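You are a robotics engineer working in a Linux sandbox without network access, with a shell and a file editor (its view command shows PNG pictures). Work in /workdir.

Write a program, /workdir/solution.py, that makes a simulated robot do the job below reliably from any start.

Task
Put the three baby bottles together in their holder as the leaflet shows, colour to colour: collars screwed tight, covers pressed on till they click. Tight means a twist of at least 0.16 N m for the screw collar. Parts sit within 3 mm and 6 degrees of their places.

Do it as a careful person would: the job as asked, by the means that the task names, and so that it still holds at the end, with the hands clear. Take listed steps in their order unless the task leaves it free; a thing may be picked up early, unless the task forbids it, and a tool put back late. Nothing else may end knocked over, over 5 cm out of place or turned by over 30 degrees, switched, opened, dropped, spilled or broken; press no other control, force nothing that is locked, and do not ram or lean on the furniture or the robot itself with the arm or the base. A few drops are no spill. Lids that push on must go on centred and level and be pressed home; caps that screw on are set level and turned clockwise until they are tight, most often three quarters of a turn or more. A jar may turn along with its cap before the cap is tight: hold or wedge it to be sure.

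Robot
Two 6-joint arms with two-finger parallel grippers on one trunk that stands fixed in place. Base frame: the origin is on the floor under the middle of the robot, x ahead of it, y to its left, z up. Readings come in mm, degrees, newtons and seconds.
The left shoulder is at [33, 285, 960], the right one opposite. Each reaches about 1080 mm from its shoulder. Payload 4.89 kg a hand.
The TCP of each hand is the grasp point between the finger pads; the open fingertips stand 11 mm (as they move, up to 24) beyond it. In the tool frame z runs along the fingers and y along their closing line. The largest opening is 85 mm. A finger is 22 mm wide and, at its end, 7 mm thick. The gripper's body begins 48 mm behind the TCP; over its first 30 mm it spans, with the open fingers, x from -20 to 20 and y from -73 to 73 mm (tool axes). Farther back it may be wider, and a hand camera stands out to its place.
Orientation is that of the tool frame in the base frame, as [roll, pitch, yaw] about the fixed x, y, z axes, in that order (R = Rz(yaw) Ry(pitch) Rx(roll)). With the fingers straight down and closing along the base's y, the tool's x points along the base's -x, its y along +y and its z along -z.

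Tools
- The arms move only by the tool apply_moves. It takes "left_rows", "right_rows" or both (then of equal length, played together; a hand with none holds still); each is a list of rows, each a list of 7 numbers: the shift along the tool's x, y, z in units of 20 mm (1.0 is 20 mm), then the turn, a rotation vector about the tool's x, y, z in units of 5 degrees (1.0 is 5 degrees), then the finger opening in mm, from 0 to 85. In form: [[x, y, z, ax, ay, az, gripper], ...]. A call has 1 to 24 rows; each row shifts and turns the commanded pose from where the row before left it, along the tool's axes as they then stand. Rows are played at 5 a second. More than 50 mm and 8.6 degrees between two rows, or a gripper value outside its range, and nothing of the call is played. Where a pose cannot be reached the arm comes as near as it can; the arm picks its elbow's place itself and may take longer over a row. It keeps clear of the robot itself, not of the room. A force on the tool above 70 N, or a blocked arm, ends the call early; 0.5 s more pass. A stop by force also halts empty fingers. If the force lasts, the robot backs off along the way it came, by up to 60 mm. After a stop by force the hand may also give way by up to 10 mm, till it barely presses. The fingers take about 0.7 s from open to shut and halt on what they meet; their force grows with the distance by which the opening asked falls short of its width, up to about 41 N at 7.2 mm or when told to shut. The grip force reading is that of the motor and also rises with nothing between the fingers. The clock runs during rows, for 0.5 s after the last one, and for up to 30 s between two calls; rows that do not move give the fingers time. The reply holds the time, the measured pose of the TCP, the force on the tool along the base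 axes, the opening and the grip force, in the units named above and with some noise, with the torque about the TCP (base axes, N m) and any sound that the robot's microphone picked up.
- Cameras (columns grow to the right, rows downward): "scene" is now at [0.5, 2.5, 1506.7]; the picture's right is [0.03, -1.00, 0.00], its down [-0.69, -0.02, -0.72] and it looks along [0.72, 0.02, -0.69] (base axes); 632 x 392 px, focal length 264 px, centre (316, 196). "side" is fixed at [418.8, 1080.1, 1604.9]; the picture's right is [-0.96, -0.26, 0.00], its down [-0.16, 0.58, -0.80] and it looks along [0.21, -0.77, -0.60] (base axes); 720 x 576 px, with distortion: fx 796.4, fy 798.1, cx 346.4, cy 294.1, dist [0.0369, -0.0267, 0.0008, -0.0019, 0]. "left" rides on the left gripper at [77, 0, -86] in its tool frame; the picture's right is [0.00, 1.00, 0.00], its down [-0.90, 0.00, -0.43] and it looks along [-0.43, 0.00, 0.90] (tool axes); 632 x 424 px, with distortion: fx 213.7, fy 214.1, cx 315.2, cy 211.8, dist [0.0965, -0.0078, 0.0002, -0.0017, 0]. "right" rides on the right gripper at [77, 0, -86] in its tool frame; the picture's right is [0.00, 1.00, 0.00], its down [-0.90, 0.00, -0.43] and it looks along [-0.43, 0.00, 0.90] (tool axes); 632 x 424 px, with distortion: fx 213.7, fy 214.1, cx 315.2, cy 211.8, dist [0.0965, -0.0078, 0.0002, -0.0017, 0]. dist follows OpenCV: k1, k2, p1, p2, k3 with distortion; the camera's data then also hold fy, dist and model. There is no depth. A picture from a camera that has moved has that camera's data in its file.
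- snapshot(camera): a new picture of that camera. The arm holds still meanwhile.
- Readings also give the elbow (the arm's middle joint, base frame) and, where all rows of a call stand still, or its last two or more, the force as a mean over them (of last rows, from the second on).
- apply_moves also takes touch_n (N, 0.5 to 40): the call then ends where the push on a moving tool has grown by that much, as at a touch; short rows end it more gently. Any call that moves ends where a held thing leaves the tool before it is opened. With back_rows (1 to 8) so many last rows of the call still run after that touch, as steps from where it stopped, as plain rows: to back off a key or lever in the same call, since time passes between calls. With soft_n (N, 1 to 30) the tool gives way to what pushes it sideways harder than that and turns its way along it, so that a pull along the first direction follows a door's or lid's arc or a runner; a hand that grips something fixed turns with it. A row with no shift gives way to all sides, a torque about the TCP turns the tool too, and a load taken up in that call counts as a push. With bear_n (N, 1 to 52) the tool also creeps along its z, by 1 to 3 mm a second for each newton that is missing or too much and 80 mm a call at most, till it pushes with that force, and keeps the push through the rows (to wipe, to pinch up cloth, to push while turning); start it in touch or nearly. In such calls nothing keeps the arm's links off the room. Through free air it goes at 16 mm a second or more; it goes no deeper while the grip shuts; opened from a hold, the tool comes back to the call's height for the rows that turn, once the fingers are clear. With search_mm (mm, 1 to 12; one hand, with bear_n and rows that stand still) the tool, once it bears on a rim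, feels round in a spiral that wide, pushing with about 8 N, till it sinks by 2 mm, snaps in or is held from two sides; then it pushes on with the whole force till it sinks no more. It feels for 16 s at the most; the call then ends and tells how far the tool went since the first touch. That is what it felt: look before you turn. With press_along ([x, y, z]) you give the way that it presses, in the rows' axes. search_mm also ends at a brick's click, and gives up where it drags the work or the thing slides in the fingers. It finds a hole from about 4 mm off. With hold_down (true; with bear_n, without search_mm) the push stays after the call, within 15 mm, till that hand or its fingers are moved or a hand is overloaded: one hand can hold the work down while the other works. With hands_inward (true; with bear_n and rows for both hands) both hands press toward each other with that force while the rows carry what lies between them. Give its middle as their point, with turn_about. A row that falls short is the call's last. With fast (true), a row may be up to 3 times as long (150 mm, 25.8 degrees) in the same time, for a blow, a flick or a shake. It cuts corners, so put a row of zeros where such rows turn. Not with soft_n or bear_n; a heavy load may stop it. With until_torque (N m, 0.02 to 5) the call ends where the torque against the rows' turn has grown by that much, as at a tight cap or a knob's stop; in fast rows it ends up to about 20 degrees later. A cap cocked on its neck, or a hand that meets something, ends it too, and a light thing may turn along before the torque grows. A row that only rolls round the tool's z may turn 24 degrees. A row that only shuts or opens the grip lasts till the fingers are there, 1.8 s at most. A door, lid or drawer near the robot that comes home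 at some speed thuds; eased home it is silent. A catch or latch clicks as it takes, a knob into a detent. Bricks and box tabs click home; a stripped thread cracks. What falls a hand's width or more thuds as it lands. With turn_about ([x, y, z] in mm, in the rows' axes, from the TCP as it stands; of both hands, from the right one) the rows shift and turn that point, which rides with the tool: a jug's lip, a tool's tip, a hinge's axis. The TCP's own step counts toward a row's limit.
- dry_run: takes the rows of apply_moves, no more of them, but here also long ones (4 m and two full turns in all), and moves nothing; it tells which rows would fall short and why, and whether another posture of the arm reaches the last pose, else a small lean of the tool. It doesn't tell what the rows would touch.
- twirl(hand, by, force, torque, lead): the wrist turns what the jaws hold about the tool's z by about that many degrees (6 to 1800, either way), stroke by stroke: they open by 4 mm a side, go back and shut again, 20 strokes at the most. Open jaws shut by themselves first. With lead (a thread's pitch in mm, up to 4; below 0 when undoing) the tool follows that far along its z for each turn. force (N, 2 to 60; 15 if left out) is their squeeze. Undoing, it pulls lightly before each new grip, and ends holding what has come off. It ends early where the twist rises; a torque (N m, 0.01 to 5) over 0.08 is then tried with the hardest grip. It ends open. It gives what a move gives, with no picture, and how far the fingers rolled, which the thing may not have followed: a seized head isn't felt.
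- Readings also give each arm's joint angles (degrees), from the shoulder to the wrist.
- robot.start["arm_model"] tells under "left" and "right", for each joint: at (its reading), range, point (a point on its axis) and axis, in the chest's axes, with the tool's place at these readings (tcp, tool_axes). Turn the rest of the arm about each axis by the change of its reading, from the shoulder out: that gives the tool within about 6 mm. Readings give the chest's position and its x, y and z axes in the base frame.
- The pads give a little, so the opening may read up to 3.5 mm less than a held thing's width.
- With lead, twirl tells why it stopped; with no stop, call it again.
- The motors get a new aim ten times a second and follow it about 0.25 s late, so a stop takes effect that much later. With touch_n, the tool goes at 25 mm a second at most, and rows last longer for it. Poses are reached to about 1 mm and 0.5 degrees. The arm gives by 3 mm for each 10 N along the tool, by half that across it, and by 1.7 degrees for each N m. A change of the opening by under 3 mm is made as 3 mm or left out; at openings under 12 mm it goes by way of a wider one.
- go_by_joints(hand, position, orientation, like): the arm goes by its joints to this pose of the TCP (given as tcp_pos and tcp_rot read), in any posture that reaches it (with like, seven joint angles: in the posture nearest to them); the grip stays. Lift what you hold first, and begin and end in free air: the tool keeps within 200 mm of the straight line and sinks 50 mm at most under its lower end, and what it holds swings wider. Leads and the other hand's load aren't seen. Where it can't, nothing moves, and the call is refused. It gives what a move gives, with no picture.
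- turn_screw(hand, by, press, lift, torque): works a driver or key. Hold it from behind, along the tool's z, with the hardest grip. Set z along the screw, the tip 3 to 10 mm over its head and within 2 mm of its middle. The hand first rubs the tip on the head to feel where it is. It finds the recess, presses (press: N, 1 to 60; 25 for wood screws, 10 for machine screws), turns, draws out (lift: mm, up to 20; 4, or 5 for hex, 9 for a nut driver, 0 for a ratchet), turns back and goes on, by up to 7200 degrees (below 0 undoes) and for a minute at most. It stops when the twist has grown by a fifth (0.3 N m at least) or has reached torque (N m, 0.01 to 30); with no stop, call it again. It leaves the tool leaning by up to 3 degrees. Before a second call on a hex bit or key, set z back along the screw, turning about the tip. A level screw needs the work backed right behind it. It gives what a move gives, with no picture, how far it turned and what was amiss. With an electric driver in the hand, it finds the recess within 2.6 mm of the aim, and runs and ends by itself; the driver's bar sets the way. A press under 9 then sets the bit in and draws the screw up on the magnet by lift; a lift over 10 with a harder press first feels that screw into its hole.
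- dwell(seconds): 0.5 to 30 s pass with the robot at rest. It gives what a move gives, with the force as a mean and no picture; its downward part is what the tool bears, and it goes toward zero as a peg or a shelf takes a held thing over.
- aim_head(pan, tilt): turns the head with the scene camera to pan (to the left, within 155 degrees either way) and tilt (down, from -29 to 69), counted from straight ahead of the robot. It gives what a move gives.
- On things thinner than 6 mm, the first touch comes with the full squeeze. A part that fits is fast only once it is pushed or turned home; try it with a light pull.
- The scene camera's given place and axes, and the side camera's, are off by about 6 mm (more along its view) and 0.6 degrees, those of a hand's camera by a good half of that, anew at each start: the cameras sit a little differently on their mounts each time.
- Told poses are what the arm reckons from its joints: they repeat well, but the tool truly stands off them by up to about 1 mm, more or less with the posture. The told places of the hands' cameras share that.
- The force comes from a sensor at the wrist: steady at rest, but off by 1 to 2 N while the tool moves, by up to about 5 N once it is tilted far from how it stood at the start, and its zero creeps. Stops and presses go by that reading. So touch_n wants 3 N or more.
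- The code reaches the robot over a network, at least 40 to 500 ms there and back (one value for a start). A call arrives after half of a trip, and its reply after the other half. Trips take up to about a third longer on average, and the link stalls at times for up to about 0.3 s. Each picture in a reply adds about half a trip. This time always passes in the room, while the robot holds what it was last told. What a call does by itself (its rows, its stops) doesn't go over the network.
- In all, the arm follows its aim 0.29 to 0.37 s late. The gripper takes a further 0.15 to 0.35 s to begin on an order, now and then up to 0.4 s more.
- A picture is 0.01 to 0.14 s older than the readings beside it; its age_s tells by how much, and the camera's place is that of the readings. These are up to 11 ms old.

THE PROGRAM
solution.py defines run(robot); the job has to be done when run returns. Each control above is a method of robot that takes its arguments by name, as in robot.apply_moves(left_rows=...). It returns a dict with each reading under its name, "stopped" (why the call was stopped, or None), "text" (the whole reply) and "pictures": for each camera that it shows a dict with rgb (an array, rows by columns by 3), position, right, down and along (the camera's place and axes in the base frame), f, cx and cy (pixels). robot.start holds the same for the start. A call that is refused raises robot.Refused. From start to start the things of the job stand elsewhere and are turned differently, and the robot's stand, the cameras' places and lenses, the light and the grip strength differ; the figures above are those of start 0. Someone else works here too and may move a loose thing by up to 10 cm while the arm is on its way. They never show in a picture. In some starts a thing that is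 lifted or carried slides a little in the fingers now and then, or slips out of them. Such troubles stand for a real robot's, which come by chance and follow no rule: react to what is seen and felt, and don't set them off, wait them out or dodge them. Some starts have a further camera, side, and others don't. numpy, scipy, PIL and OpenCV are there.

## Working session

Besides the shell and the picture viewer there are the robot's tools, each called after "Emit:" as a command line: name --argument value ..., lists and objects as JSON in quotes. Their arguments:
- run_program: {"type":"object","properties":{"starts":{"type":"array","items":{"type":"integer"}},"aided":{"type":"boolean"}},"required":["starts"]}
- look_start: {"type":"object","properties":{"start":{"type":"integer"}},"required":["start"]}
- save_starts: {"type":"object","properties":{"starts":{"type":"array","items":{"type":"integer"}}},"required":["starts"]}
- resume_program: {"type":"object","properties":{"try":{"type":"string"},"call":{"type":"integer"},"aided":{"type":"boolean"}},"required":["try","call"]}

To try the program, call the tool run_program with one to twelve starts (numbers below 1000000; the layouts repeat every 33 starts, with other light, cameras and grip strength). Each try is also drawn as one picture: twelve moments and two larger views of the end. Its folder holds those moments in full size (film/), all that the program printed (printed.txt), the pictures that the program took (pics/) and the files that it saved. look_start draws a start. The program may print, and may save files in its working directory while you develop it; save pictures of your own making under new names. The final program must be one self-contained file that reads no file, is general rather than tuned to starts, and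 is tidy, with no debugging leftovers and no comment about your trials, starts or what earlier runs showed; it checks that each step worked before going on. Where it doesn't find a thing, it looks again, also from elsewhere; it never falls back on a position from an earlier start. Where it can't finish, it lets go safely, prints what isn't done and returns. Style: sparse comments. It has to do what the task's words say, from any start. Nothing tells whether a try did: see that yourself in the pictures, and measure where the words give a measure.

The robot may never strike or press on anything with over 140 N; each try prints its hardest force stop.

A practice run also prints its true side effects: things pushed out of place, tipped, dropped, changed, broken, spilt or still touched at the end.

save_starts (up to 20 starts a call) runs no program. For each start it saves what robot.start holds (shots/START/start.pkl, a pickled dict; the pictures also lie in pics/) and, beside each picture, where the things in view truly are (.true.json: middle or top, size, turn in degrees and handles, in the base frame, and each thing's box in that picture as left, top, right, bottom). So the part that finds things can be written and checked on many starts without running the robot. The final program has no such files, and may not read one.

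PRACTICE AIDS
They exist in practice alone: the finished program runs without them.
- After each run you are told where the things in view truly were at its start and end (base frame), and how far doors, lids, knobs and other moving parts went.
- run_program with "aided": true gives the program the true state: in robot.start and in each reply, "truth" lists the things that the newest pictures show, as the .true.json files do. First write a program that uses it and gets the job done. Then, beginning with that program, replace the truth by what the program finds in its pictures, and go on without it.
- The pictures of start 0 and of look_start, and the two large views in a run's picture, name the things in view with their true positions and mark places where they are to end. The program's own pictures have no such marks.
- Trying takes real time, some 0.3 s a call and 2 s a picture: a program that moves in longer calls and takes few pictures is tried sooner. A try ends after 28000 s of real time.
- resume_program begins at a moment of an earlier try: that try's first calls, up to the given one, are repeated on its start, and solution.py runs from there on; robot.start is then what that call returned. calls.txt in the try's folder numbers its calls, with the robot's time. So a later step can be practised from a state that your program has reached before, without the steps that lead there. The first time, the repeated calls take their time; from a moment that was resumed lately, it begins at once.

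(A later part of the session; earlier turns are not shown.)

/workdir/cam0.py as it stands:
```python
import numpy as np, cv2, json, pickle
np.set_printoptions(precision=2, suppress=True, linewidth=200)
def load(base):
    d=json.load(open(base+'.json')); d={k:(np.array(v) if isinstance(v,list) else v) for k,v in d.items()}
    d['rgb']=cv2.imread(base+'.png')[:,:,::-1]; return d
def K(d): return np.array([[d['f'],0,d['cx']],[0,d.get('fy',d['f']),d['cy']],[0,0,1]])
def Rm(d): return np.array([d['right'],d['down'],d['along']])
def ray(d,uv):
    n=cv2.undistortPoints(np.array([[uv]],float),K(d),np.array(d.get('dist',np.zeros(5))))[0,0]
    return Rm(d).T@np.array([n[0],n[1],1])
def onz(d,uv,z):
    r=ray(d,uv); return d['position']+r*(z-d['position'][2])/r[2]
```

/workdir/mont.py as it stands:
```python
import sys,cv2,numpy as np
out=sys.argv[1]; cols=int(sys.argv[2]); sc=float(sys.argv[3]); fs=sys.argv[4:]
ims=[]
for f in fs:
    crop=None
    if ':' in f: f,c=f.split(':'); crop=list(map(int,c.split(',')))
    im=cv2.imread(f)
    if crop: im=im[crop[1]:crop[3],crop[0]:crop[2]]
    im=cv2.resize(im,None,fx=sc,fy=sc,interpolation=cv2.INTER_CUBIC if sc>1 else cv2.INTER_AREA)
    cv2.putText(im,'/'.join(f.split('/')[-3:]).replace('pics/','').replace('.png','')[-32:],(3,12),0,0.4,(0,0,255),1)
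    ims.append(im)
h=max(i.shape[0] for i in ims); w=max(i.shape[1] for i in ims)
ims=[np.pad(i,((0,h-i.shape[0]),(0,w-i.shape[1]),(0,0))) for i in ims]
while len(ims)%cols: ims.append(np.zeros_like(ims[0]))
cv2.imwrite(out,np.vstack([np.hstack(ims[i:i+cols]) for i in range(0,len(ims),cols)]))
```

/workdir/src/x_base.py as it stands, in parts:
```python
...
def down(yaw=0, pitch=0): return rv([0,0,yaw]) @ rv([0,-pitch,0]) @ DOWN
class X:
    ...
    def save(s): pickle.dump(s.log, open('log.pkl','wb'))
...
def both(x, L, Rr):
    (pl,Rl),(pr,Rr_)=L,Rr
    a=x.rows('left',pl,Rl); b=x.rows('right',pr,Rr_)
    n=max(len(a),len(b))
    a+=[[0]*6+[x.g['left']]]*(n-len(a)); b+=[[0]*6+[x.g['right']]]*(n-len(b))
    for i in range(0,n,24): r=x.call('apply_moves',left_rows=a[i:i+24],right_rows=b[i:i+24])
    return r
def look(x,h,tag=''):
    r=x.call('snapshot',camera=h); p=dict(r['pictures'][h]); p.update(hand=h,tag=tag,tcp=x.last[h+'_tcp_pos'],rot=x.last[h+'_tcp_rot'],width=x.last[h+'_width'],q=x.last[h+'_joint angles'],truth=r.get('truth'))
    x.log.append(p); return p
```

Emit:
run_program --starts '[7]' --aided true

```text
start 7: the program ran to its end; ended at 22 s after 19 calls; force stops 0; side effects: none; picture: runs/010_start7/film.png
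truly, at the start (base frame, mm): bottle holder middle [805.0, 24.0, 755.0], turned -175.0 degrees; feeding bottle middle [882.0, 488.0, 799.0], turned -39.0 degrees; vent tube middle [983.0, -18.0, 772.0], turned -88.0 degrees; rubber teat middle [790.0, -131.0, 768.0], turned 93.0 degrees; feeding bottle middle [979.0, 199.0, 766.0], turned -152.0 degrees; vent tube middle [943.0, -314.0, 782.0], turned -93.0 degrees; rubber teat middle [853.0, -182.0, 768.0], turned -33.0 degrees; feeding bottle middle [760.0, 473.0, 799.0], turned 109.0 degrees; vent tube middle [877.0, -292.0, 761.0], turned 88.0 degrees; rubber teat middle [583.0, -202.0, 760.0], turned 40.0 degrees; screw collar middle [761.0, -385.0, 750.0], turned -100.0 degrees; teat cover middle [621.0, 281.0, 771.0], turned -139.0 degrees; screw collar middle [698.0, -113.0, 758.0], turned -156.0 degrees; teat cover middle [652.0, 427.0, 771.0], turned -147.0 degrees; screw collar middle [744.0, -229.0, 758.0], turned 140.0 degrees; teat cover middle [761.0, 326.0, 771.0], turned -174.0 degrees
truly, at the end (base frame, mm): bottle holder middle [805.0, 24.0, 755.0], turned -175.0 degrees; feeding bottle middle [882.0, 488.0, 799.0], turned -39.0 degrees; vent tube middle [983.0, -18.0, 772.0], turned -88.0 degrees; rubber teat middle [790.0, -131.0, 768.0], turned 93.0 degrees; feeding bottle middle [979.0, 199.0, 766.0], turned -152.0 degrees; vent tube middle [943.0, -314.0, 782.0], turned -93.0 degrees; rubber teat middle [853.0, -182.0, 768.0], turned -33.0 degrees; feeding bottle middle [760.0, 473.0, 799.0], turned 109.0 degrees; vent tube middle [877.0, -292.0, 761.0], turned 88.0 degrees; rubber teat middle [583.0, -202.0, 760.0], turned 40.0 degrees; screw collar middle [761.0, -385.0, 750.0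], turned -100.0 degrees; teat cover middle [621.0, 281.0, 771.0], turned -139.0 degrees; screw collar middle [698.0, -113.0, 758.0], turned -156.0 degrees; teat cover middle [652.0, 427.0, 771.0], turned -147.0 degrees; screw collar middle [744.0, -229.0, 758.0], turned 140.0 degrees; teat cover middle [761.0, 326.0, 771.0], turned -174.0 degrees
 t 1.4 [619.7, 360.1, 999.9] [-179.8, 0.1, 180.0] F [-0.3, -0.2, 0.0] M [0.05, -0.07, 0.01] w 85.3 0.1 []
 t 1.4 [620.1, -269.3, 1000.2] [-180.0, 0.0, -179.9] F [-0.4, 0.1, -0.1] M [-0.03, -0.06, 0.02] w 85.3 0.1 []
 t 4.9 [700.1, 289.6, 959.7] [179.8, 0.4, -99.9] F [0.2, 0.4, -1.1] M [-0.05, 0.02, 0.0] w 85.3 0.1 []
 t 4.9 [699.8, -200.4, 959.4] [179.8, 0.0, 99.9] F [-0.3, -0.2, 0.3] M [0.02, -0.05, 0.01] w 85.3 0.0 []
 t 7.6 [639.8, 260.2, 930.9] [-179.5, 0.1, -150.2] F [0.3, 0.1, -0.7] M [0.0, 0.03, 0.02] w 85.3 0.0 []
 t 7.6 [640.0, -170.4, 929.8] [-179.8, -0.1, 150.0] F [0.0, -0.3, 0.5] M [0.04, -0.01, 0.01] w 85.3 0.0 []
 t 11.7 [700.7, 470.5, 959.6] [-179.8, -0.2, 100.1] F [0.1, -0.7, -0.2] M [0.11, 0.0, 0.0] w 85.3 0.1 []
 t 11.7 [700.5, -379.8, 959.2] [-180.0, 0.2, -99.9] F [-0.6, 0.4, -0.4] M [-0.07, -0.07, 0.02] w 85.3 0.1 []
 t 14.8 [779.8, 359.5, 979.9] [-179.8, 0.1, 29.8] F [-0.3, -0.5, -0.5] M [0.05, -0.05, 0.0] w 85.3 0.1 []
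 t 14.8 [779.7, -269.6, 979.8] [179.6, 0.1, -30.0] F [-0.6, -0.4, -0.4] M [0.03, -0.09, 0.01] w 85.3 0.0 []
 t 18.4 [719.5, 360.4, 980.0] [179.7, 0.2, 110.3] F [0.3, 0.0, -0.3] M [0.03, 0.04, -0.01] w 85.3 0.1 []
 t 18.4 [720.5, -270.6, 979.9] [-179.7, 0.1, -110.0] F [-0.2, -0.1, -0.3] M [-0.01, -0.03, 0.02] w 85.3 0.1 []
 t 21.0 [780.2, 389.0, 930.0] [-180.0, 14.8, -180.0] F [0.1, 0.2, -1.3] M [-0.02, -0.04, -0.01] w 85.3 0.0 []
 t 21.0 [780.0, -300.1, 930.0] [180.0, 14.9, 179.9] F [-1.1, -0.7, 0.2] M [0.09, -0.16, 0.06] w 85.3 0.1 []
```

```bash
cd /workdir; D=$(ls -d runs/*/ | tail -1); python3 mont.py v/a.png 3 1 $(ls $D/pics/*_{left,right}.png | grep -v 000_)
```

```text
(no output)
```

View /workdir/v/a.png

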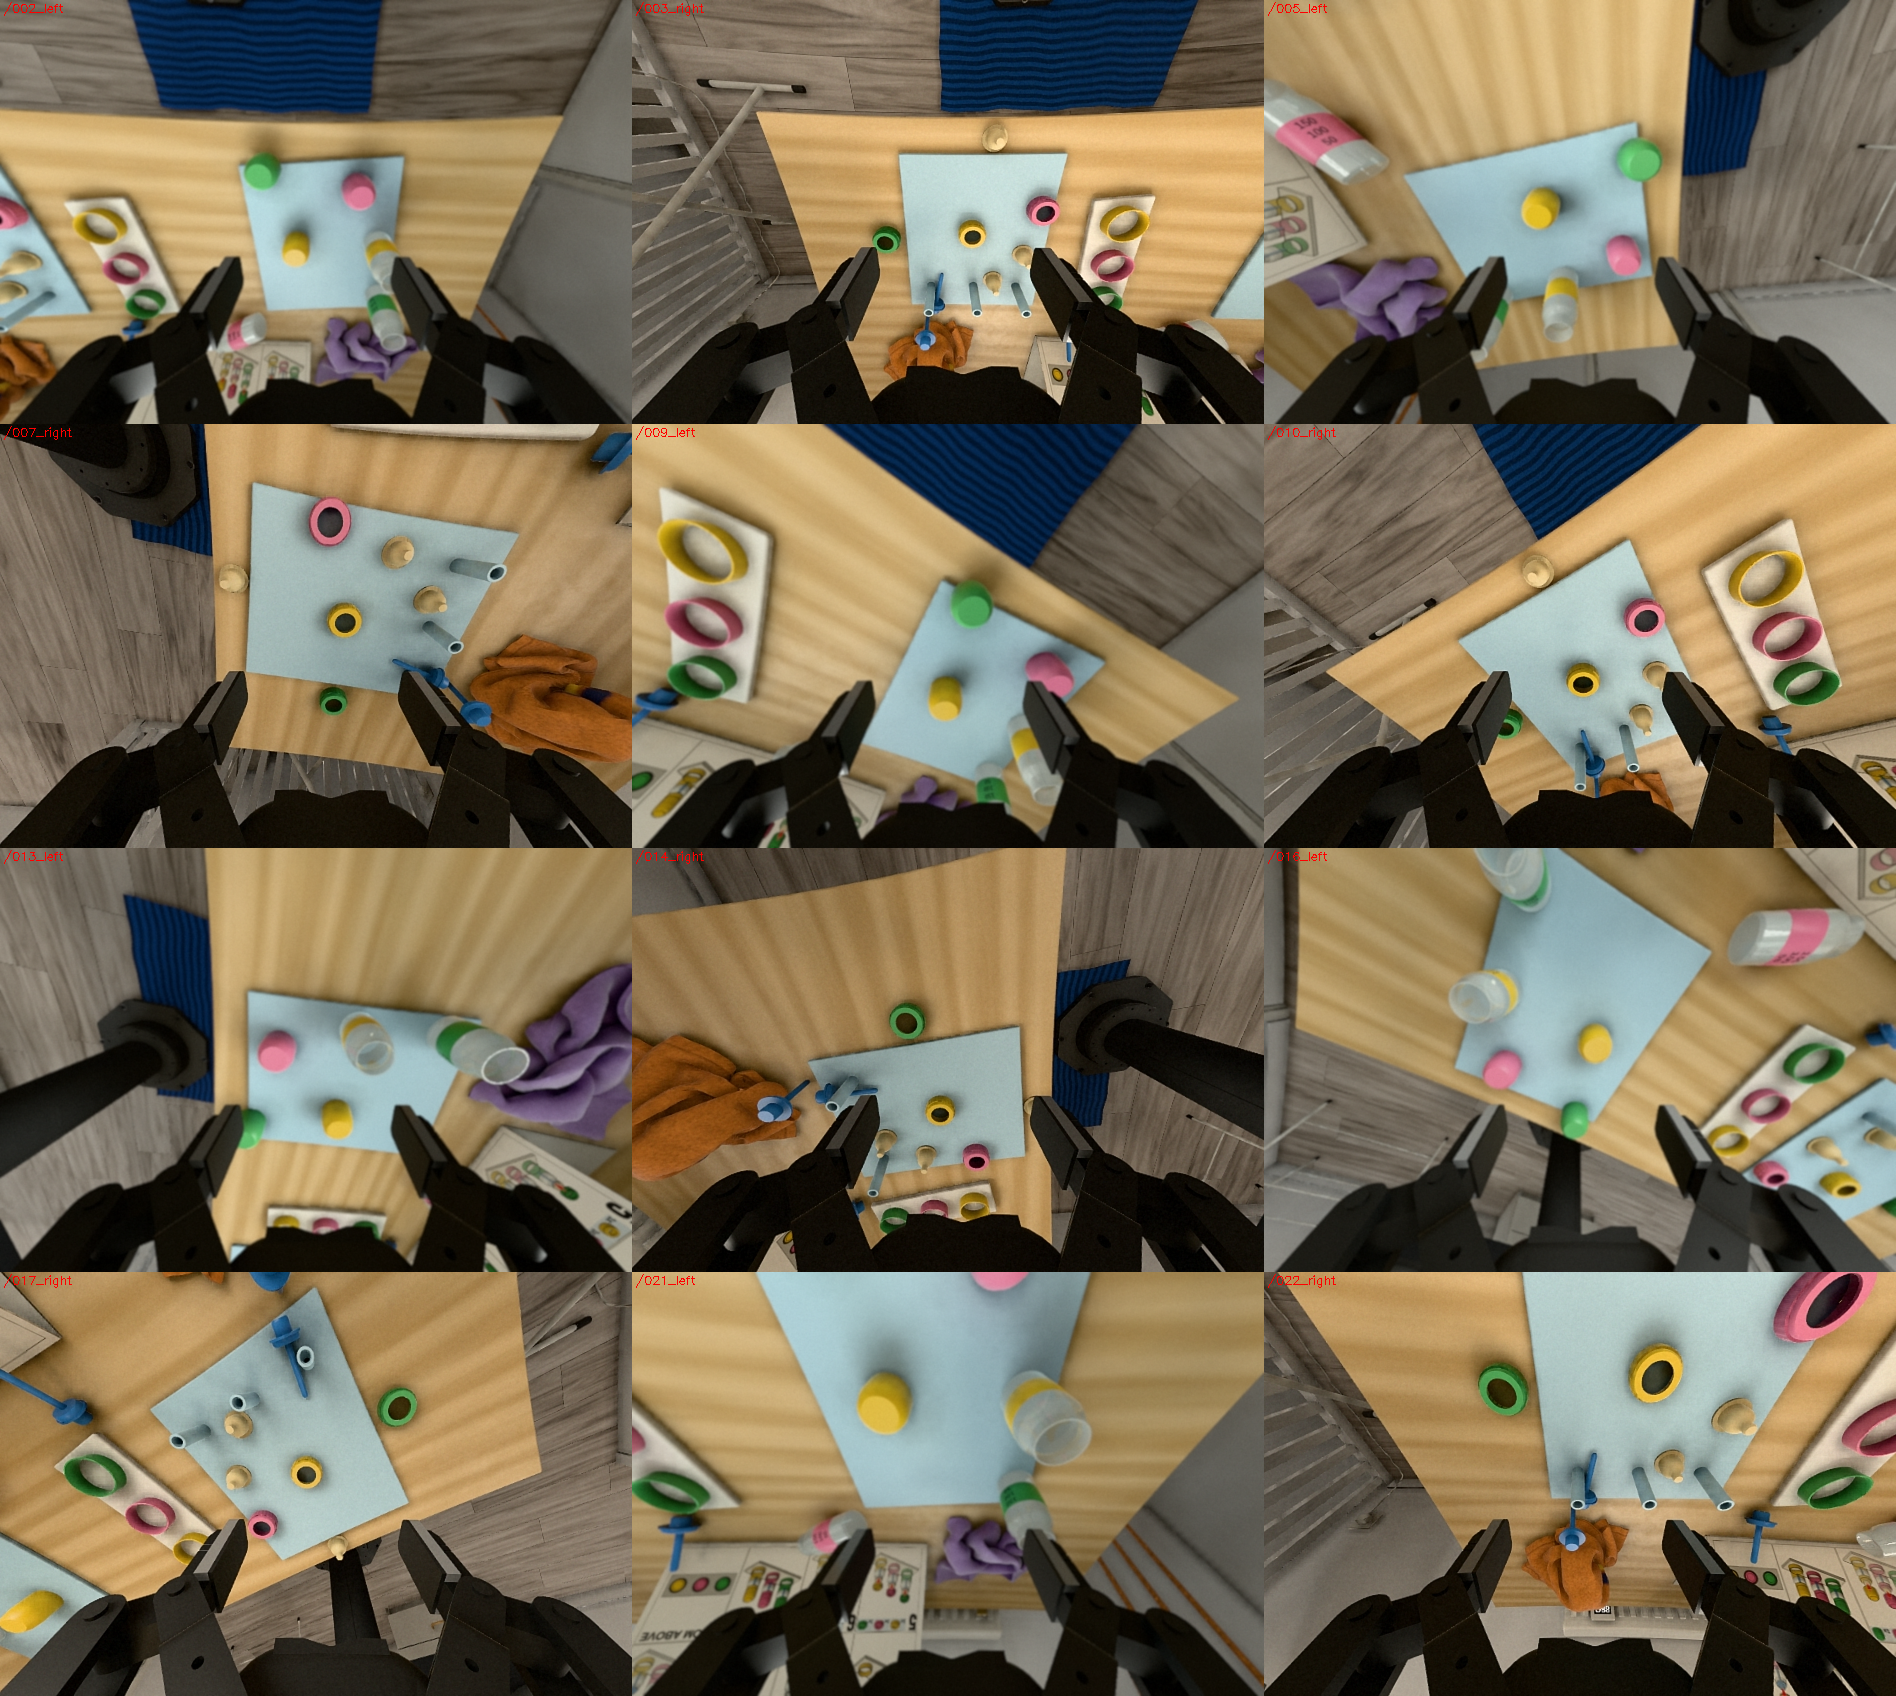

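```bash
cd /workdir; python3 -c "
import pickle
L=pickle.load(open('runs/010_start7/log.pkl','rb'))
seen={}
for p in L:
    for t in p['truth']: seen[t['name']]=t
for k,t in seen.items():
    if not any(w in k for w in('feeding','vent','rubber','collar','cover')): print(t)
"; cat > src/e4.py <<'E'
def run(robot):
    x = X(robot)
    V=[((640,330,1030),0,0),((690,240,1000),-70,0),((620,200,960),-10,10),((640,440,980),70,0),((740,330,1030),150,0),((720,330,1030),70,0),((830,300,1040),10,10)]
    for p,yaw,t in V:
        both(x,((p[0],p[1]+30,p[2]),down(-yaw,t)),((p[0],-p[1]+60,p[2]),down(yaw,t)))
        if p[0]!=720: look(x,'left'); look(x,'right')
    x.save()
E
cat src/x_base.py src/e4.py > solution.py
```

```text
{'name': 'bottle holder', 'centre': [805.0, 24.0, 755.0], 'size': [256.0, 88.0, 30.0], 'yaw': -175.0, 'tilt': 0, 'foot_top_z': [740.0, 770.0]}
```

Emit:
run_program --starts '[0,1,2,4,5,6,8,9,10,11,12,13]' --aided true

```text
start 0: the program ran to its end; ended at 20 s after 19 calls; force stops 0; side effects: none; picture: runs/011_start0/film.png
truly, at the start (base frame, mm): bottle holder middle [812.0, 64.0, 755.0], turned 23.0 degrees; feeding bottle middle [889.0, 336.0, 799.0], turned -180.0 degrees; vent tube middle [739.0, -157.0, 756.0], turned -168.0 degrees; rubber teat middle [811.0, -168.0, 768.0], turned -153.0 degrees; feeding bottle middle [619.0, 246.0, 799.0], turned -159.0 degrees; vent tube middle [942.0, -209.0, 782.0], turned -106.0 degrees; rubber teat middle [585.0, -248.0, 760.0], turned 86.0 degrees; feeding bottle middle [867.0, 418.0, 799.0], turned -167.0 degrees; vent tube middle [935.0, -375.0, 782.0], turned 19.0 degrees; rubber teat middle [700.0, -395.0, 768.0], turned 100.0 degrees; screw collar middle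 [595.0, -326.0, 755.0], turned 162.0 degrees; teat cover middle [713.0, 200.0, 771.0], turned 167.0 degrees; screw collar middle [616.0, -148.0, 756.0], turned -114.0 degrees; teat cover middle [628.0, 410.0, 771.0], turned 92.0 degrees; screw collar middle [855.0, -432.0, 750.0], turned 104.0 degrees; teat cover middle [720.0, 335.0, 771.0], turned 61.0 degrees
truly, at the end (base frame, mm): bottle holder middle [812.0, 64.0, 755.0], turned 23.0 degrees; feeding bottle middle [889.0, 336.0, 799.0], turned -180.0 degrees; vent tube middle [739.0, -157.0, 756.0], turned -168.0 degrees; rubber teat middle [811.0, -168.0, 768.0], turned -153.0 degrees; feeding bottle middle [619.0, 246.0, 799.0], turned -159.0 degrees; vent tube middle [942.0, -209.0, 782.0], turned -106.0 degrees; rubber teat middle [585.0, -248.0, 760.0], turned 86.0 degrees; feeding bottle middle [867.0, 418.0, 799.0], turned -167.0 degrees; vent tube middle [935.0, -375.0, 782.0], turned 19.0 degrees; rubber teat middle [700.0, -395.0, 768.0], turned 100.0 degrees; screw collar middle [595.0, -326.0, 755.0], turned 162.0 degrees; teat cover middle [713.0, 200.0, 771.0], turned 167.0 degrees; screw collar middle [616.0, -148.0, 756.0], turned -114.0 degrees; teat cover middle [628.0, 410.0, 771.0], turned 92.0 degrees; screw collar middle [855.0, -432.0, 750.0], turned 104.0 degrees; teat cover middle [720.0, 335.0, 771.0], turned 61.0 degrees

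start 1: the program ran to its end; ended at 19 s after 19 calls; force stops 0; side effects: none; picture: runs/011_start1/film.png
truly, at the start (base frame, mm): bottle holder middle [729.0, 101.0, 755.0], turned -76.0 degrees; feeding bottle middle [740.0, 400.0, 799.0], turned -89.0 degrees; vent tube middle [658.0, -81.0, 757.0], turned -13.0 degrees; rubber teat middle [569.0, -99.0, 768.0], turned 54.0 degrees; feeding bottle middle [769.0, 300.0, 799.0], turned -31.0 degrees; vent tube middle [834.0, -344.0, 782.0], turned 114.0 degrees; rubber teat middle [854.0, -192.0, 760.0], turned -163.0 degrees; feeding bottle middle [751.0, 503.0, 799.0], turned -3.0 degrees; vent tube middle [739.0, -209.0, 761.0], turned 161.0 degrees; rubber teat middle [658.0, -262.0, 768.0], turned 21.0 degrees; screw collar middle [568.0, -385.0, 750.0], turned 111.0 degrees; teat cover middle [512.0, 252.0, 767.0], turned -146.0 degrees; screw collar middle [503.0, -105.0, 755.0], turned -90.0 degrees; teat cover middle [619.0, 387.0, 771.0], turned -153.0 degrees; screw collar middle [480.0, -304.0, 750.0], turned 97.0 degrees; teat cover middle [627.0, 495.0, 771.0], turned 118.0 degrees
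truly, at the end (base frame, mm): bottle holder middle [729.0, 101.0, 755.0], turned -76.0 degrees; feeding bottle middle [740.0, 400.0, 799.0], turned -89.0 degrees; vent tube middle [658.0, -81.0, 757.0], turned -13.0 degrees; rubber teat middle [569.0, -99.0, 768.0], turned 54.0 degrees; feeding bottle middle [769.0, 300.0, 799.0], turned -31.0 degrees; vent tube middle [834.0, -344.0, 782.0], turned 114.0 degrees; rubber teat middle [854.0, -192.0, 760.0], turned -163.0 degrees; feeding bottle middle [751.0, 503.0, 799.0], turned -3.0 degrees; vent tube middle [739.0, -209.0, 761.0], turned 161.0 degrees; rubber teat middle [658.0, -262.0, 768.0], turned 21.0 degrees; screw collar middle [568.0, -385.0, 750.0], turned 111.0 degrees; teat cover middle [512.0, 252.0, 767.0], turned -146.0 degrees; screw collar middle [503.0, -105.0, 755.0], turned -90.0 degrees; teat cover middle [619.0, 387.0, 771.0], turned -153.0 degrees; screw collar middle [480.0, -304.0, 750.0], turned 97.0 degrees; teat cover middle [627.0, 495.0, 771.0], turned 118.0 degrees

start 2: the program ran to its end; ended at 18 s after 19 calls; force stops 0; side effects: none; picture: runs/011_start2/film.png
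truly, at the start (base frame, mm): bottle holder middle [797.0, 68.0, 755.0], turned 27.0 degrees; feeding bottle middle [773.0, 351.0, 799.0], turned -164.0 degrees; vent tube middle [898.0, -116.0, 759.0], turned 12.0 degrees; rubber teat middle [755.0, -118.0, 768.0], turned -136.0 degrees; feeding bottle middle [890.0, 272.0, 799.0], turned -168.0 degrees; vent tube middle [946.0, -267.0, 753.0], turned -165.0 degrees; rubber teat middle [730.0, -384.0, 760.0], turned -82.0 degrees; feeding bottle middle [853.0, 603.0, 766.0], turned -174.0 degrees; vent tube middle [829.0, -237.0, 761.0], turned -169.0 degrees; rubber teat middle [609.0, -313.0, 768.0], turned -33.0 degrees; screw collar middle [842.0, -383.0, 750.0], turned -59.0 degrees; teat cover middle [690.0, 260.0, 771.0], turned -74.0 degrees; screw collar middle [682.0, -98.0, 758.0], turned -113.0 degrees; teat cover middle [764.0, 473.0, 771.0], turned -16.0 degrees; screw collar middle [706.0, -242.0, 758.0], turned -91.0 degrees; teat cover middle [613.0, 493.0, 768.0], turned -43.0 degrees
truly, at the end (base frame, mm): bottle holder middle [797.0, 68.0, 755.0], turned 27.0 degrees; feeding bottle middle [773.0, 351.0, 799.0], turned -164.0 degrees; vent tube middle [898.0, -116.0, 759.0], turned 12.0 degrees; rubber teat middle [755.0, -118.0, 768.0], turned -136.0 degrees; feeding bottle middle [890.0, 272.0, 799.0], turned -168.0 degrees; vent tube middle [946.0, -267.0, 753.0], turned -165.0 degrees; rubber teat middle [730.0, -384.0, 760.0], turned -82.0 degrees; feeding bottle middle [853.0, 603.0, 766.0], turned -174.0 degrees; vent tube middle [829.0, -237.0, 761.0], turned -169.0 degrees; rubber teat middle [609.0, -313.0, 768.0], turned -33.0 degrees; screw collar middle [842.0, -383.0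, 750.0], turned -59.0 degrees; teat cover middle [690.0, 260.0, 771.0], turned -74.0 degrees; screw collar middle [682.0, -98.0, 758.0], turned -113.0 degrees; teat cover middle [764.0, 473.0, 771.0], turned -16.0 degrees; screw collar middle [706.0, -242.0, 758.0], turned -91.0 degrees; teat cover middle [613.0, 493.0, 768.0], turned -43.0 degrees

start 4: the program ran to its end; ended at 23 s after 19 calls; force stops 0; side effects: none; picture: runs/011_start4/film.png
truly, at the start (base frame, mm): bottle holder middle [714.0, 30.0, 755.0], turned 180.0 degrees; feeding bottle middle [517.0, 380.0, 799.0], turned -57.0 degrees; vent tube middle [604.0, -170.0, 761.0], turned 108.0 degrees; rubber teat middle [702.0, -160.0, 768.0], turned 129.0 degrees; feeding bottle middle [712.0, 236.0, 799.0], turned 45.0 degrees; vent tube middle [636.0, -332.0, 761.0], turned 82.0 degrees; rubber teat middle [568.0, -266.0, 768.0], turned 153.0 degrees; feeding bottle middle [704.0, 355.0, 799.0], turned 60.0 degrees; vent tube middle [697.0, -277.0, 761.0], turned -18.0 degrees; rubber teat middle [848.0, -290.0, 764.0], turned -25.0 degrees; screw collar middle [494.0, -367.0, 755.0], turned -81.0 degrees; teat cover middle [564.0, 235.0, 771.0], turned -62.0 degrees; screw collar middle [514.0, -148.0, 758.0], turned -169.0 degrees; teat cover middle [795.0, 342.0, 771.0], turned 121.0 degrees; screw collar middle [840.0, -222.0, 755.0], turned 82.0 degrees; teat cover middle [624.0, 466.0, 768.0], turned 39.0 degrees
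truly, at the end (base frame, mm): bottle holder middle [714.0, 30.0, 755.0], turned 180.0 degrees; feeding bottle middle [517.0, 380.0, 799.0], turned -57.0 degrees; vent tube middle [604.0, -170.0, 761.0], turned 108.0 degrees; rubber teat middle [702.0, -160.0, 768.0], turned 129.0 degrees; feeding bottle middle [712.0, 236.0, 799.0], turned 45.0 degrees; vent tube middle [636.0, -332.0, 761.0], turned 82.0 degrees; rubber teat middle [568.0, -266.0, 768.0], turned 153.0 degrees; feeding bottle middle [704.0, 355.0, 799.0], turned 60.0 degrees; vent tube middle [697.0, -277.0, 761.0], turned -18.0 degrees; rubber teat middle [848.0, -290.0, 764.0], turned -25.0 degrees; screw collar middle [494.0, -367.0, 755.0], turned -81.0 degrees; teat cover middle [564.0, 235.0, 771.0], turned -62.0 degrees; screw collar middle [514.0, -148.0, 758.0], turned -169.0 degrees; teat cover middle [795.0, 342.0, 771.0], turned 121.0 degrees; screw collar middle [840.0, -222.0, 755.0], turned 82.0 degrees; teat cover middle [624.0, 466.0, 768.0], turned 39.0 degrees

start 5: the program ran to its end; ended at 22 s after 19 calls; force stops 0; side effects: none; picture: runs/011_start5/film.png
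truly, at the start (base frame, mm): bottle holder middle [695.0, 30.0, 755.0], turned -90.0 degrees; feeding bottle middle [671.0, 287.0, 799.0], turned 102.0 degrees; vent tube middle [792.0, -138.0, 756.0], turned -107.0 degrees; rubber teat middle [665.0, -184.0, 768.0], turned -90.0 degrees; feeding bottle middle [900.0, 256.0, 766.0], turned 89.0 degrees; vent tube middle [799.0, -411.0, 757.0], turned -177.0 degrees; rubber teat middle [611.0, -253.0, 768.0], turned -58.0 degrees; feeding bottle middle [754.0, 399.0, 799.0], turned -95.0 degrees; vent tube middle [660.0, -346.0, 761.0], turned -161.0 degrees; rubber teat middle [844.0, -290.0, 760.0], turned -11.0 degrees; screw collar middle [706.0, -260.0, 758.0], turned -38.0 degrees; teat cover middle [518.0, 206.0, 769.0], turned -139.0 degrees; screw collar middle [595.0, -131.0, 756.0], turned -74.0 degrees; teat cover middle [678.0, 369.0, 771.0], turned -161.0 degrees; screw collar middle [542.0, -293.0, 758.0], turned -179.0 degrees; teat cover middle [600.0, 356.0, 771.0], turned 165.0 degrees
truly, at the end (base frame, mm): bottle holder middle [695.0, 30.0, 755.0], turned -90.0 degrees; feeding bottle middle [671.0, 287.0, 799.0], turned 102.0 degrees; vent tube middle [792.0, -138.0, 756.0], turned -107.0 degrees; rubber teat middle [665.0, -184.0, 768.0], turned -90.0 degrees; feeding bottle middle [900.0, 256.0, 766.0], turned 89.0 degrees; vent tube middle [799.0, -411.0, 757.0], turned -177.0 degrees; rubber teat middle [611.0, -253.0, 768.0], turned -58.0 degrees; feeding bottle middle [754.0, 399.0, 799.0], turned -95.0 degrees; vent tube middle [660.0, -346.0, 761.0], turned -161.0 degrees; rubber teat middle [844.0, -290.0, 760.0], turned -11.0 degrees; screw collar middle [706.0, -260.0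, 758.0], turned -38.0 degrees; teat cover middle [518.0, 206.0, 769.0], turned -139.0 degrees; screw collar middle [595.0, -131.0, 756.0], turned -74.0 degrees; teat cover middle [678.0, 369.0, 771.0], turned -161.0 degrees; screw collar middle [542.0, -293.0, 758.0], turned -179.0 degrees; teat cover middle [600.0, 356.0, 771.0], turned 165.0 degrees

start 6: the program ran to its end; ended at 19 s after 19 calls; force stops 0; side effects: none; picture: runs/011_start6/film.png
truly, at the start (base frame, mm): bottle holder middle [667.0, 183.0, 755.0], turned 171.0 degrees; feeding bottle middle [686.0, 455.0, 799.0], turned -3.0 degrees; vent tube middle [869.0, -43.0, 753.0], turned 3.0 degrees; rubber teat middle [641.0, -54.0, 768.0], turned 88.0 degrees; feeding bottle middle [673.0, 358.0, 799.0], turned 160.0 degrees; vent tube middle [656.0, -325.0, 782.0], turned -57.0 degrees; rubber teat middle [481.0, -171.0, 760.0], turned 85.0 degrees; feeding bottle middle [655.0, 539.0, 799.0], turned 3.0 degrees; vent tube middle [718.0, -131.0, 761.0], turned -50.0 degrees; rubber teat middle [806.0, -193.0, 768.0], turned 170.0 degrees; screw collar middle [494.0, -332.0, 750.0], turned 145.0 degrees; teat cover middle [828.0, 351.0, 769.0], turned -30.0 degrees; screw collar middle [514.0, -39.0, 755.0], turned -162.0 degrees; teat cover middle [598.0, 435.0, 771.0], turned -40.0 degrees; screw collar middle [557.0, -233.0, 758.0], turned -10.0 degrees; teat cover middle [539.0, 513.0, 771.0], turned -33.0 degrees
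truly, at the end (base frame, mm): bottle holder middle [667.0, 183.0, 755.0], turned 171.0 degrees; feeding bottle middle [686.0, 455.0, 799.0], turned -3.0 degrees; vent tube middle [869.0, -43.0, 753.0], turned 3.0 degrees; rubber teat middle [641.0, -54.0, 768.0], turned 88.0 degrees; feeding bottle middle [673.0, 358.0, 799.0], turned 160.0 degrees; vent tube middle [656.0, -325.0, 782.0], turned -57.0 degrees; rubber teat middle [481.0, -171.0, 760.0], turned 85.0 degrees; feeding bottle middle [655.0, 539.0, 799.0], turned 3.0 degrees; vent tube middle [718.0, -131.0, 761.0], turned -50.0 degrees; rubber teat middle [806.0, -193.0, 768.0], turned 170.0 degrees; screw collar middle [494.0, -332.0, 750.0], turned 145.0 degrees; teat cover middle [828.0, 351.0, 769.0], turned -30.0 degrees; screw collar middle [514.0, -39.0, 755.0], turned -162.0 degrees; teat cover middle [598.0, 435.0, 771.0], turned -40.0 degrees; screw collar middle [557.0, -233.0, 758.0], turned -10.0 degrees; teat cover middle [539.0, 513.0, 771.0], turned -33.0 degrees

start 8: the program ran to its end; ended at 23 s after 19 calls; force stops 0; side effects: none; picture: runs/011_start8/film.png
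truly, at the start (base frame, mm): bottle holder middle [787.0, 122.0, 755.0], turned -78.0 degrees; feeding bottle middle [875.0, 617.0, 765.0], turned 0.0 degrees; vent tube middle [936.0, -30.0, 757.0], turned -46.0 degrees; rubber teat middle [723.0, -75.0, 768.0], turned 169.0 degrees; feeding bottle middle [898.0, 318.0, 799.0], turned 137.0 degrees; vent tube middle [678.0, -320.0, 782.0], turned -8.0 degrees; rubber teat middle [596.0, -327.0, 760.0], turned 116.0 degrees; feeding bottle middle [653.0, 627.0, 766.0], turned 4.0 degrees; vent tube middle [849.0, -313.0, 757.0], turned -115.0 degrees; rubber teat middle [695.0, -175.0, 768.0], turned 61.0 degrees; screw collar middle [946.0, -121.0, 754.0], turned -178.0 degrees; teat cover middle [620.0, 294.0, 768.0], turned -40.0 degrees; screw collar middle [609.0, -38.0, 755.0], turned -71.0 degrees; teat cover middle [647.0, 382.0, 771.0], turned 112.0 degrees; screw collar middle [866.0, -172.0, 758.0], turned 99.0 degrees; teat cover middle [772.0, 531.0, 771.0], turned 109.0 degrees
truly, at the end (base frame, mm): bottle holder middle [787.0, 122.0, 755.0], turned -78.0 degrees; feeding bottle middle [875.0, 617.0, 765.0], turned 0.0 degrees; vent tube middle [936.0, -30.0, 757.0], turned -46.0 degrees; rubber teat middle [723.0, -75.0, 768.0], turned 169.0 degrees; feeding bottle middle [898.0, 318.0, 799.0], turned 137.0 degrees; vent tube middle [678.0, -320.0, 782.0], turned -8.0 degrees; rubber teat middle [596.0, -327.0, 760.0], turned 116.0 degrees; feeding bottle middle [653.0, 627.0, 766.0], turned 4.0 degrees; vent tube middle [849.0, -313.0, 757.0], turned -115.0 degrees; rubber teat middle [695.0, -175.0, 768.0], turned 61.0 degrees; screw collar middle [946.0, -121.0, 754.0], turned -178.0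 degrees; teat cover middle [620.0, 294.0, 768.0], turned -40.0 degrees; screw collar middle [609.0, -38.0, 755.0], turned -71.0 degrees; teat cover middle [647.0, 382.0, 771.0], turned 112.0 degrees; screw collar middle [866.0, -172.0, 758.0], turned 99.0 degrees; teat cover middle [772.0, 531.0, 771.0], turned 109.0 degrees

start 9: the program ran to its end; ended at 23 s after 19 calls; force stops 0; side effects: none; picture: runs/011_start9/film.png
truly, at the start (base frame, mm): bottle holder middle [667.0, 64.0, 755.0], turned 171.0 degrees; feeding bottle middle [565.0, 399.0, 799.0], turned 172.0 degrees; vent tube middle [848.0, -88.0, 753.0], turned 5.0 degrees; rubber teat middle [681.0, -121.0, 768.0], turned -124.0 degrees; feeding bottle middle [811.0, 213.0, 766.0], turned 14.0 degrees; vent tube middle [485.0, -187.0, 782.0], turned -122.0 degrees; rubber teat middle [669.0, -362.0, 765.0], turned 96.0 degrees; feeding bottle middle [651.0, 420.0, 799.0], turned -9.0 degrees; vent tube middle [829.0, -206.0, 782.0], turned 30.0 degrees; rubber teat middle [603.0, -238.0, 768.0], turned -5.0 degrees; screw collar middle [770.0, -340.0, 758.0], turned -143.0 degrees; teat cover middle [690.0, 291.0, 771.0], turned 179.0 degrees; screw collar middle [559.0, -84.0, 756.0], turned -135.0 degrees; teat cover middle [655.0, 494.0, 771.0], turned -74.0 degrees; screw collar middle [495.0, -308.0, 755.0], turned -7.0 degrees; teat cover middle [521.0, 511.0, 769.0], turned -25.0 degrees
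truly, at the end (base frame, mm): bottle holder middle [667.0, 64.0, 755.0], turned 171.0 degrees; feeding bottle middle [565.0, 399.0, 799.0], turned 172.0 degrees; vent tube middle [848.0, -88.0, 753.0], turned 5.0 degrees; rubber teat middle [681.0, -121.0, 768.0], turned -124.0 degrees; feeding bottle middle [811.0, 213.0, 766.0], turned 14.0 degrees; vent tube middle [485.0, -187.0, 782.0], turned -122.0 degrees; rubber teat middle [669.0, -362.0, 765.0], turned 96.0 degrees; feeding bottle middle [651.0, 420.0, 799.0], turned -9.0 degrees; vent tube middle [829.0, -206.0, 782.0], turned 30.0 degrees; rubber teat middle [603.0, -238.0, 768.0], turned -5.0 degrees; screw collar middle [770.0, -340.0, 758.0], turned -143.0 degrees; teat cover middle [690.0, 291.0, 771.0], turned 179.0 degrees; screw collar middle [559.0, -84.0, 756.0], turned -135.0 degrees; teat cover middle [655.0, 494.0, 771.0], turned -74.0 degrees; screw collar middle [495.0, -308.0, 755.0], turned -7.0 degrees; teat cover middle [521.0, 511.0, 769.0], turned -25.0 degrees

start 10: the program ran to its end; ended at 20 s after 19 calls; force stops 0; side effects: none; picture: runs/011_start10/film.png
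truly, at the start (base frame, mm): bottle holder middle [728.0, 20.0, 755.0], turned 141.0 degrees; feeding bottle middle [751.0, 352.0, 799.0], turned 48.0 degrees; vent tube middle [820.0, -184.0, 794.0], turned -90.0 degrees; rubber teat middle [692.0, -132.0, 766.0], turned 123.0 degrees; feeding bottle middle [849.0, 227.0, 799.0], turned 180.0 degrees; vent tube middle [759.0, -264.0, 761.0], turned -138.0 degrees; rubber teat middle [697.0, -418.0, 764.0], turned 152.0 degrees; feeding bottle middle [580.0, 410.0, 799.0], turned 172.0 degrees; vent tube middle [820.0, -406.0, 782.0], turned 176.0 degrees; rubber teat middle [874.0, -253.0, 768.0], turned -85.0 degrees; screw collar middle [543.0, -324.0, 755.0], turned 120.0 degrees; teat cover middle [572.0, 205.0, 771.0], turned -122.0 degrees; screw collar middle [593.0, -171.0, 758.0], turned 14.0 degrees; teat cover middle [602.0, 303.0, 771.0], turned -15.0 degrees; screw collar middle [625.0, -301.0, 758.0], turned 12.0 degrees; teat cover middle [673.0, 445.0, 769.0], turned 76.0 degrees
truly, at the end (base frame, mm): bottle holder middle [728.0, 20.0, 755.0], turned 141.0 degrees; feeding bottle middle [751.0, 352.0, 799.0], turned 48.0 degrees; vent tube middle [820.0, -184.0, 794.0], turned -90.0 degrees; rubber teat middle [692.0, -132.0, 766.0], turned 123.0 degrees; feeding bottle middle [849.0, 227.0, 799.0], turned 180.0 degrees; vent tube middle [759.0, -264.0, 761.0], turned -138.0 degrees; rubber teat middle [697.0, -418.0, 764.0], turned 152.0 degrees; feeding bottle middle [580.0, 410.0, 799.0], turned 172.0 degrees; vent tube middle [820.0, -406.0, 782.0], turned 176.0 degrees; rubber teat middle [874.0, -253.0, 768.0], turned -85.0 degrees; screw collar middle [543.0, -324.0, 755.0],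 turned 120.0 degrees; teat cover middle [572.0, 205.0, 771.0], turned -122.0 degrees; screw collar middle [593.0, -171.0, 758.0], turned 14.0 degrees; teat cover middle [602.0, 303.0, 771.0], turned -15.0 degrees; screw collar middle [625.0, -301.0, 758.0], turned 12.0 degrees; teat cover middle [673.0, 445.0, 769.0], turned 76.0 degrees

start 11: the program ran to its end; ended at 25 s after 19 calls; force stops 0; side effects: none; picture: runs/011_start11/film.png
truly, at the start (base frame, mm): bottle holder middle [653.0, -25.0, 755.0], turned -18.0 degrees; feeding bottle middle [782.0, 294.0, 799.0], turned 98.0 degrees; vent tube middle [735.0, -212.0, 761.0], turned 103.0 degrees; rubber teat middle [666.0, -192.0, 768.0], turned -73.0 degrees; feeding bottle middle [705.0, 193.0, 799.0], turned -23.0 degrees; vent tube middle [576.0, -478.0, 782.0], turned 48.0 degrees; rubber teat middle [493.0, -320.0, 765.0], turned 136.0 degrees; feeding bottle middle [698.0, 398.0, 799.0], turned 28.0 degrees; vent tube middle [834.0, -424.0, 757.0], turned -137.0 degrees; rubber teat middle [601.0, -292.0, 768.0], turned -47.0 degrees; screw collar middle [491.0, -416.0, 755.0], turned -120.0 degrees; teat cover middle [553.0, 215.0, 771.0], turned -143.0 degrees; screw collar middle [568.0, -181.0, 756.0], turned 170.0 degrees; teat cover middle [665.0, 299.0, 771.0], turned 162.0 degrees; screw collar middle [600.0, -382.0, 758.0], turned -154.0 degrees; teat cover middle [579.0, 307.0, 771.0], turned 163.0 degrees
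truly, at the end (base frame, mm): bottle holder middle [653.0, -25.0, 755.0], turned -18.0 degrees; feeding bottle middle [782.0, 294.0, 799.0], turned 98.0 degrees; vent tube middle [735.0, -212.0, 761.0], turned 103.0 degrees; rubber teat middle [666.0, -192.0, 768.0], turned -73.0 degrees; feeding bottle middle [705.0, 193.0, 799.0], turned -23.0 degrees; vent tube middle [576.0, -478.0, 782.0], turned 48.0 degrees; rubber teat middle [493.0, -320.0, 765.0], turned 136.0 degrees; feeding bottle middle [698.0, 398.0, 799.0], turned 28.0 degrees; vent tube middle [834.0, -424.0, 757.0], turned -137.0 degrees; rubber teat middle [601.0, -292.0, 768.0], turned -47.0 degrees; screw collar middle [491.0, -416.0, 755.0], turned -120.0 degrees; teat cover middle [553.0, 215.0, 771.0], turned -143.0 degrees; screw collar middle [568.0, -181.0, 756.0], turned 170.0 degrees; teat cover middle [665.0, 299.0, 771.0], turned 162.0 degrees; screw collar middle [600.0, -382.0, 758.0], turned -154.0 degrees; teat cover middle [579.0, 307.0, 771.0], turned 163.0 degrees

start 12: the program ran to its end; ended at 29 s after 19 calls; force stops 0; side effects: none; picture: runs/011_start12/film.png
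truly, at the start (base frame, mm): bottle holder middle [728.0, 114.0, 755.0], turned -6.0 degrees; feeding bottle middle [668.0, 453.0, 799.0], turned 76.0 degrees; vent tube middle [840.0, -80.0, 782.0], turned 175.0 degrees; rubber teat middle [682.0, -126.0, 768.0], turned -25.0 degrees; feeding bottle middle [559.0, 196.0, 766.0], turned -21.0 degrees; vent tube middle [596.0, -294.0, 761.0], turned -178.0 degrees; rubber teat middle [657.0, -323.0, 768.0], turned -75.0 degrees; feeding bottle middle [803.0, 595.0, 766.0], turned -179.0 degrees; vent tube middle [761.0, -212.0, 794.0], turned -24.0 degrees; rubber teat middle [810.0, -283.0, 768.0], turned -118.0 degrees; screw collar middle [512.0, -311.0, 758.0], turned -21.0 degrees; teat cover middle [541.0, 285.0, 771.0], turned 37.0 degrees; screw collar middle [502.0, -89.0, 754.0], turned -158.0 degrees; teat cover middle [624.0, 324.0, 771.0], turned 86.0 degrees; screw collar middle [507.0, -217.0, 758.0], turned 84.0 degrees; teat cover middle [556.0, 482.0, 771.0], turned 141.0 degrees
truly, at the end (base frame, mm): bottle holder middle [728.0, 114.0, 755.0], turned -6.0 degrees; feeding bottle middle [668.0, 453.0, 799.0], turned 76.0 degrees; vent tube middle [840.0, -80.0, 782.0], turned 175.0 degrees; rubber teat middle [682.0, -126.0, 768.0], turned -25.0 degrees; feeding bottle middle [559.0, 196.0, 766.0], turned -21.0 degrees; vent tube middle [596.0, -294.0, 761.0], turned -178.0 degrees; rubber teat middle [657.0, -323.0, 768.0], turned -75.0 degrees; feeding bottle middle [803.0, 595.0, 766.0], turned -179.0 degrees; vent tube middle [761.0, -212.0, 794.0], turned -24.0 degrees; rubber teat middle [810.0, -283.0, 768.0], turned -118.0 degrees; screw collar middle [512.0, -311.0, 758.0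], turned -21.0 degrees; teat cover middle [541.0, 285.0, 771.0], turned 37.0 degrees; screw collar middle [502.0, -89.0, 754.0], turned -158.0 degrees; teat cover middle [624.0, 324.0, 771.0], turned 86.0 degrees; screw collar middle [507.0, -217.0, 758.0], turned 84.0 degrees; teat cover middle [556.0, 482.0, 771.0], turned 141.0 degrees

start 13: the program ran to its end; ended at 23 s after 19 calls; force stops 0; side effects: none; picture: runs/011_start13/film.png
truly, at the start (base frame, mm): bottle holder middle [760.0, 55.0, 755.0], turned 30.0 degrees; feeding bottle middle [639.0, 457.0, 799.0], turned 174.0 degrees; vent tube middle [780.0, -179.0, 761.0], turned 131.0 degrees; rubber teat middle [689.0, -128.0, 765.0], turned 99.0 degrees; feeding bottle middle [841.0, 527.0, 766.0], turned -175.0 degrees; vent tube middle [887.0, -251.0, 782.0], turned 40.0 degrees; rubber teat middle [541.0, -397.0, 764.0], turned 110.0 degrees; feeding bottle middle [771.0, 450.0, 799.0], turned -2.0 degrees; vent tube middle [789.0, -285.0, 761.0], turned -160.0 degrees; rubber teat middle [534.0, -236.0, 764.0], turned 54.0 degrees; screw collar middle [689.0, -198.0, 758.0], turned 87.0 degrees; teat cover middle [582.0, 216.0, 771.0], turned 22.0 degrees; screw collar middle [593.0, -134.0, 756.0], turned -76.0 degrees; teat cover middle [845.0, 337.0, 771.0], turned 43.0 degrees; screw collar middle [628.0, -342.0, 758.0], turned 61.0 degrees; teat cover middle [713.0, 350.0, 771.0], turned -39.0 degrees
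truly, at the end (base frame, mm): bottle holder middle [760.0, 55.0, 755.0], turned 30.0 degrees; feeding bottle middle [639.0, 457.0, 799.0], turned 174.0 degrees; vent tube middle [780.0, -179.0, 761.0], turned 131.0 degrees; rubber teat middle [689.0, -128.0, 765.0], turned 99.0 degrees; feeding bottle middle [841.0, 527.0, 766.0], turned -175.0 degrees; vent tube middle [887.0, -251.0, 782.0], turned 40.0 degrees; rubber teat middle [541.0, -397.0, 764.0], turned 110.0 degrees; feeding bottle middle [771.0, 450.0, 799.0], turned -2.0 degrees; vent tube middle [789.0, -285.0, 761.0], turned -160.0 degrees; rubber teat middle [534.0, -236.0, 764.0], turned 54.0 degrees; screw collar middle [689.0, -198.0, 758.0], turned 87.0 degrees; teat cover middle [582.0, 216.0, 771.0], turned 22.0 degrees; screw collar middle [593.0, -134.0, 756.0], turned -76.0 degrees; teat cover middle [845.0, 337.0, 771.0], turned 43.0 degrees; screw collar middle [628.0, -342.0, 758.0], turned 61.0 degrees; teat cover middle [713.0, 350.0, 771.0], turned -39.0 degrees
```

```bash
cd /workdir
cat > stats.py <<'E'
import pickle,glob,numpy as np,cv2
from cam0 import *
from scipy.spatial.transform import Rotation as Rot
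def proj(d,P):
    P=np.atleast_2d(P).astype(float); X=(P-d['position'])@Rm(d).T
    uv=cv2.projectPoints(X,np.zeros(3),np.zeros(3),K(d),d['dist'])[0][:,0]
    return uv,X[:,2]
tiles=[]
for f in sorted(glob.glob('runs/01[01]_start*/log.pkl')):
    L=pickle.load(open(f,'rb'))
    o=[]
    for h in('left','right'):
        T=[]
        for p in L:
            if p['hand']!=h: continue
            R=Rot.from_euler('xyz',p['rot'],degrees=True).as_matrix()
            T.append(np.r_[R.T@(p['position']-p['tcp']), Rot.from_matrix(R.T@Rm(p).T).as_rotvec(degrees=True)])
        o+= [np.mean(T,0),np.std(T,0)]
    if 'start1' in f: print(f[5:16],*o[2:])
    teats={tuple(t['centre']) for p in L for t in p['truth'] if 'rubber' in t['name'] and t['centre'][2]<767}
    for c in list(teats)[:1]:
        row=[]
        for p in L:
            if p['hand']!='right': continue
            uv,z=proj(p,c); u,v=uv[0]
            im=cv2.getRectSubPix(np.ascontiguousarray(p['rgb']),(60,60),(float(u),float(v)))
            row.append(im)
        row=np.hstack(row).astype(np.float32)+1
        l=np.log(row); a=l[...,0]-l[...,1]; b=l[...,1]-l[...,2]
        f2=lambda m,lo,hi: cv2.applyColorMap(np.clip((cv2.GaussianBlur(m,(0,0),1)-lo)/(hi-lo)*255,0,255).astype(np.uint8),cv2.COLORMAP_TURBO)
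        tiles.append(np.hstack([row[...,::-1].clip(0,255).astype(np.uint8),f2(a-0.45*b,-0.15,0.15)]))
cv2.imwrite('v/a.png',cv2.resize(np.vstack(tiles),None,fx=2.3,fy=2.3,interpolation=cv2.INTER_CUBIC))
E
python3 stats.py
```

```text
011_start1/ [ 76.75  -0.28 -86.43 -19.99 -20.02  88.41] [0.46 0.37 0.24 0.05 0.06 0.04]
011_start10 [ 76.88  -0.15 -86.52 -19.99 -19.98  88.42] [0.39 0.62 0.3  0.07 0.05 0.07]
011_start11 [ 76.44   0.35 -86.68 -19.96 -20.03  88.48] [0.45 0.51 0.27 0.12 0.08 0.07]
011_start12 [ 76.78   0.11 -86.49 -19.96 -19.98  88.41] [0.49 0.34 0.23 0.04 0.09 0.07]
011_start13 [ 76.67  -0.31 -86.49 -20.   -19.95  88.34] [0.37 0.44 0.11 0.08 0.07 0.07]
```

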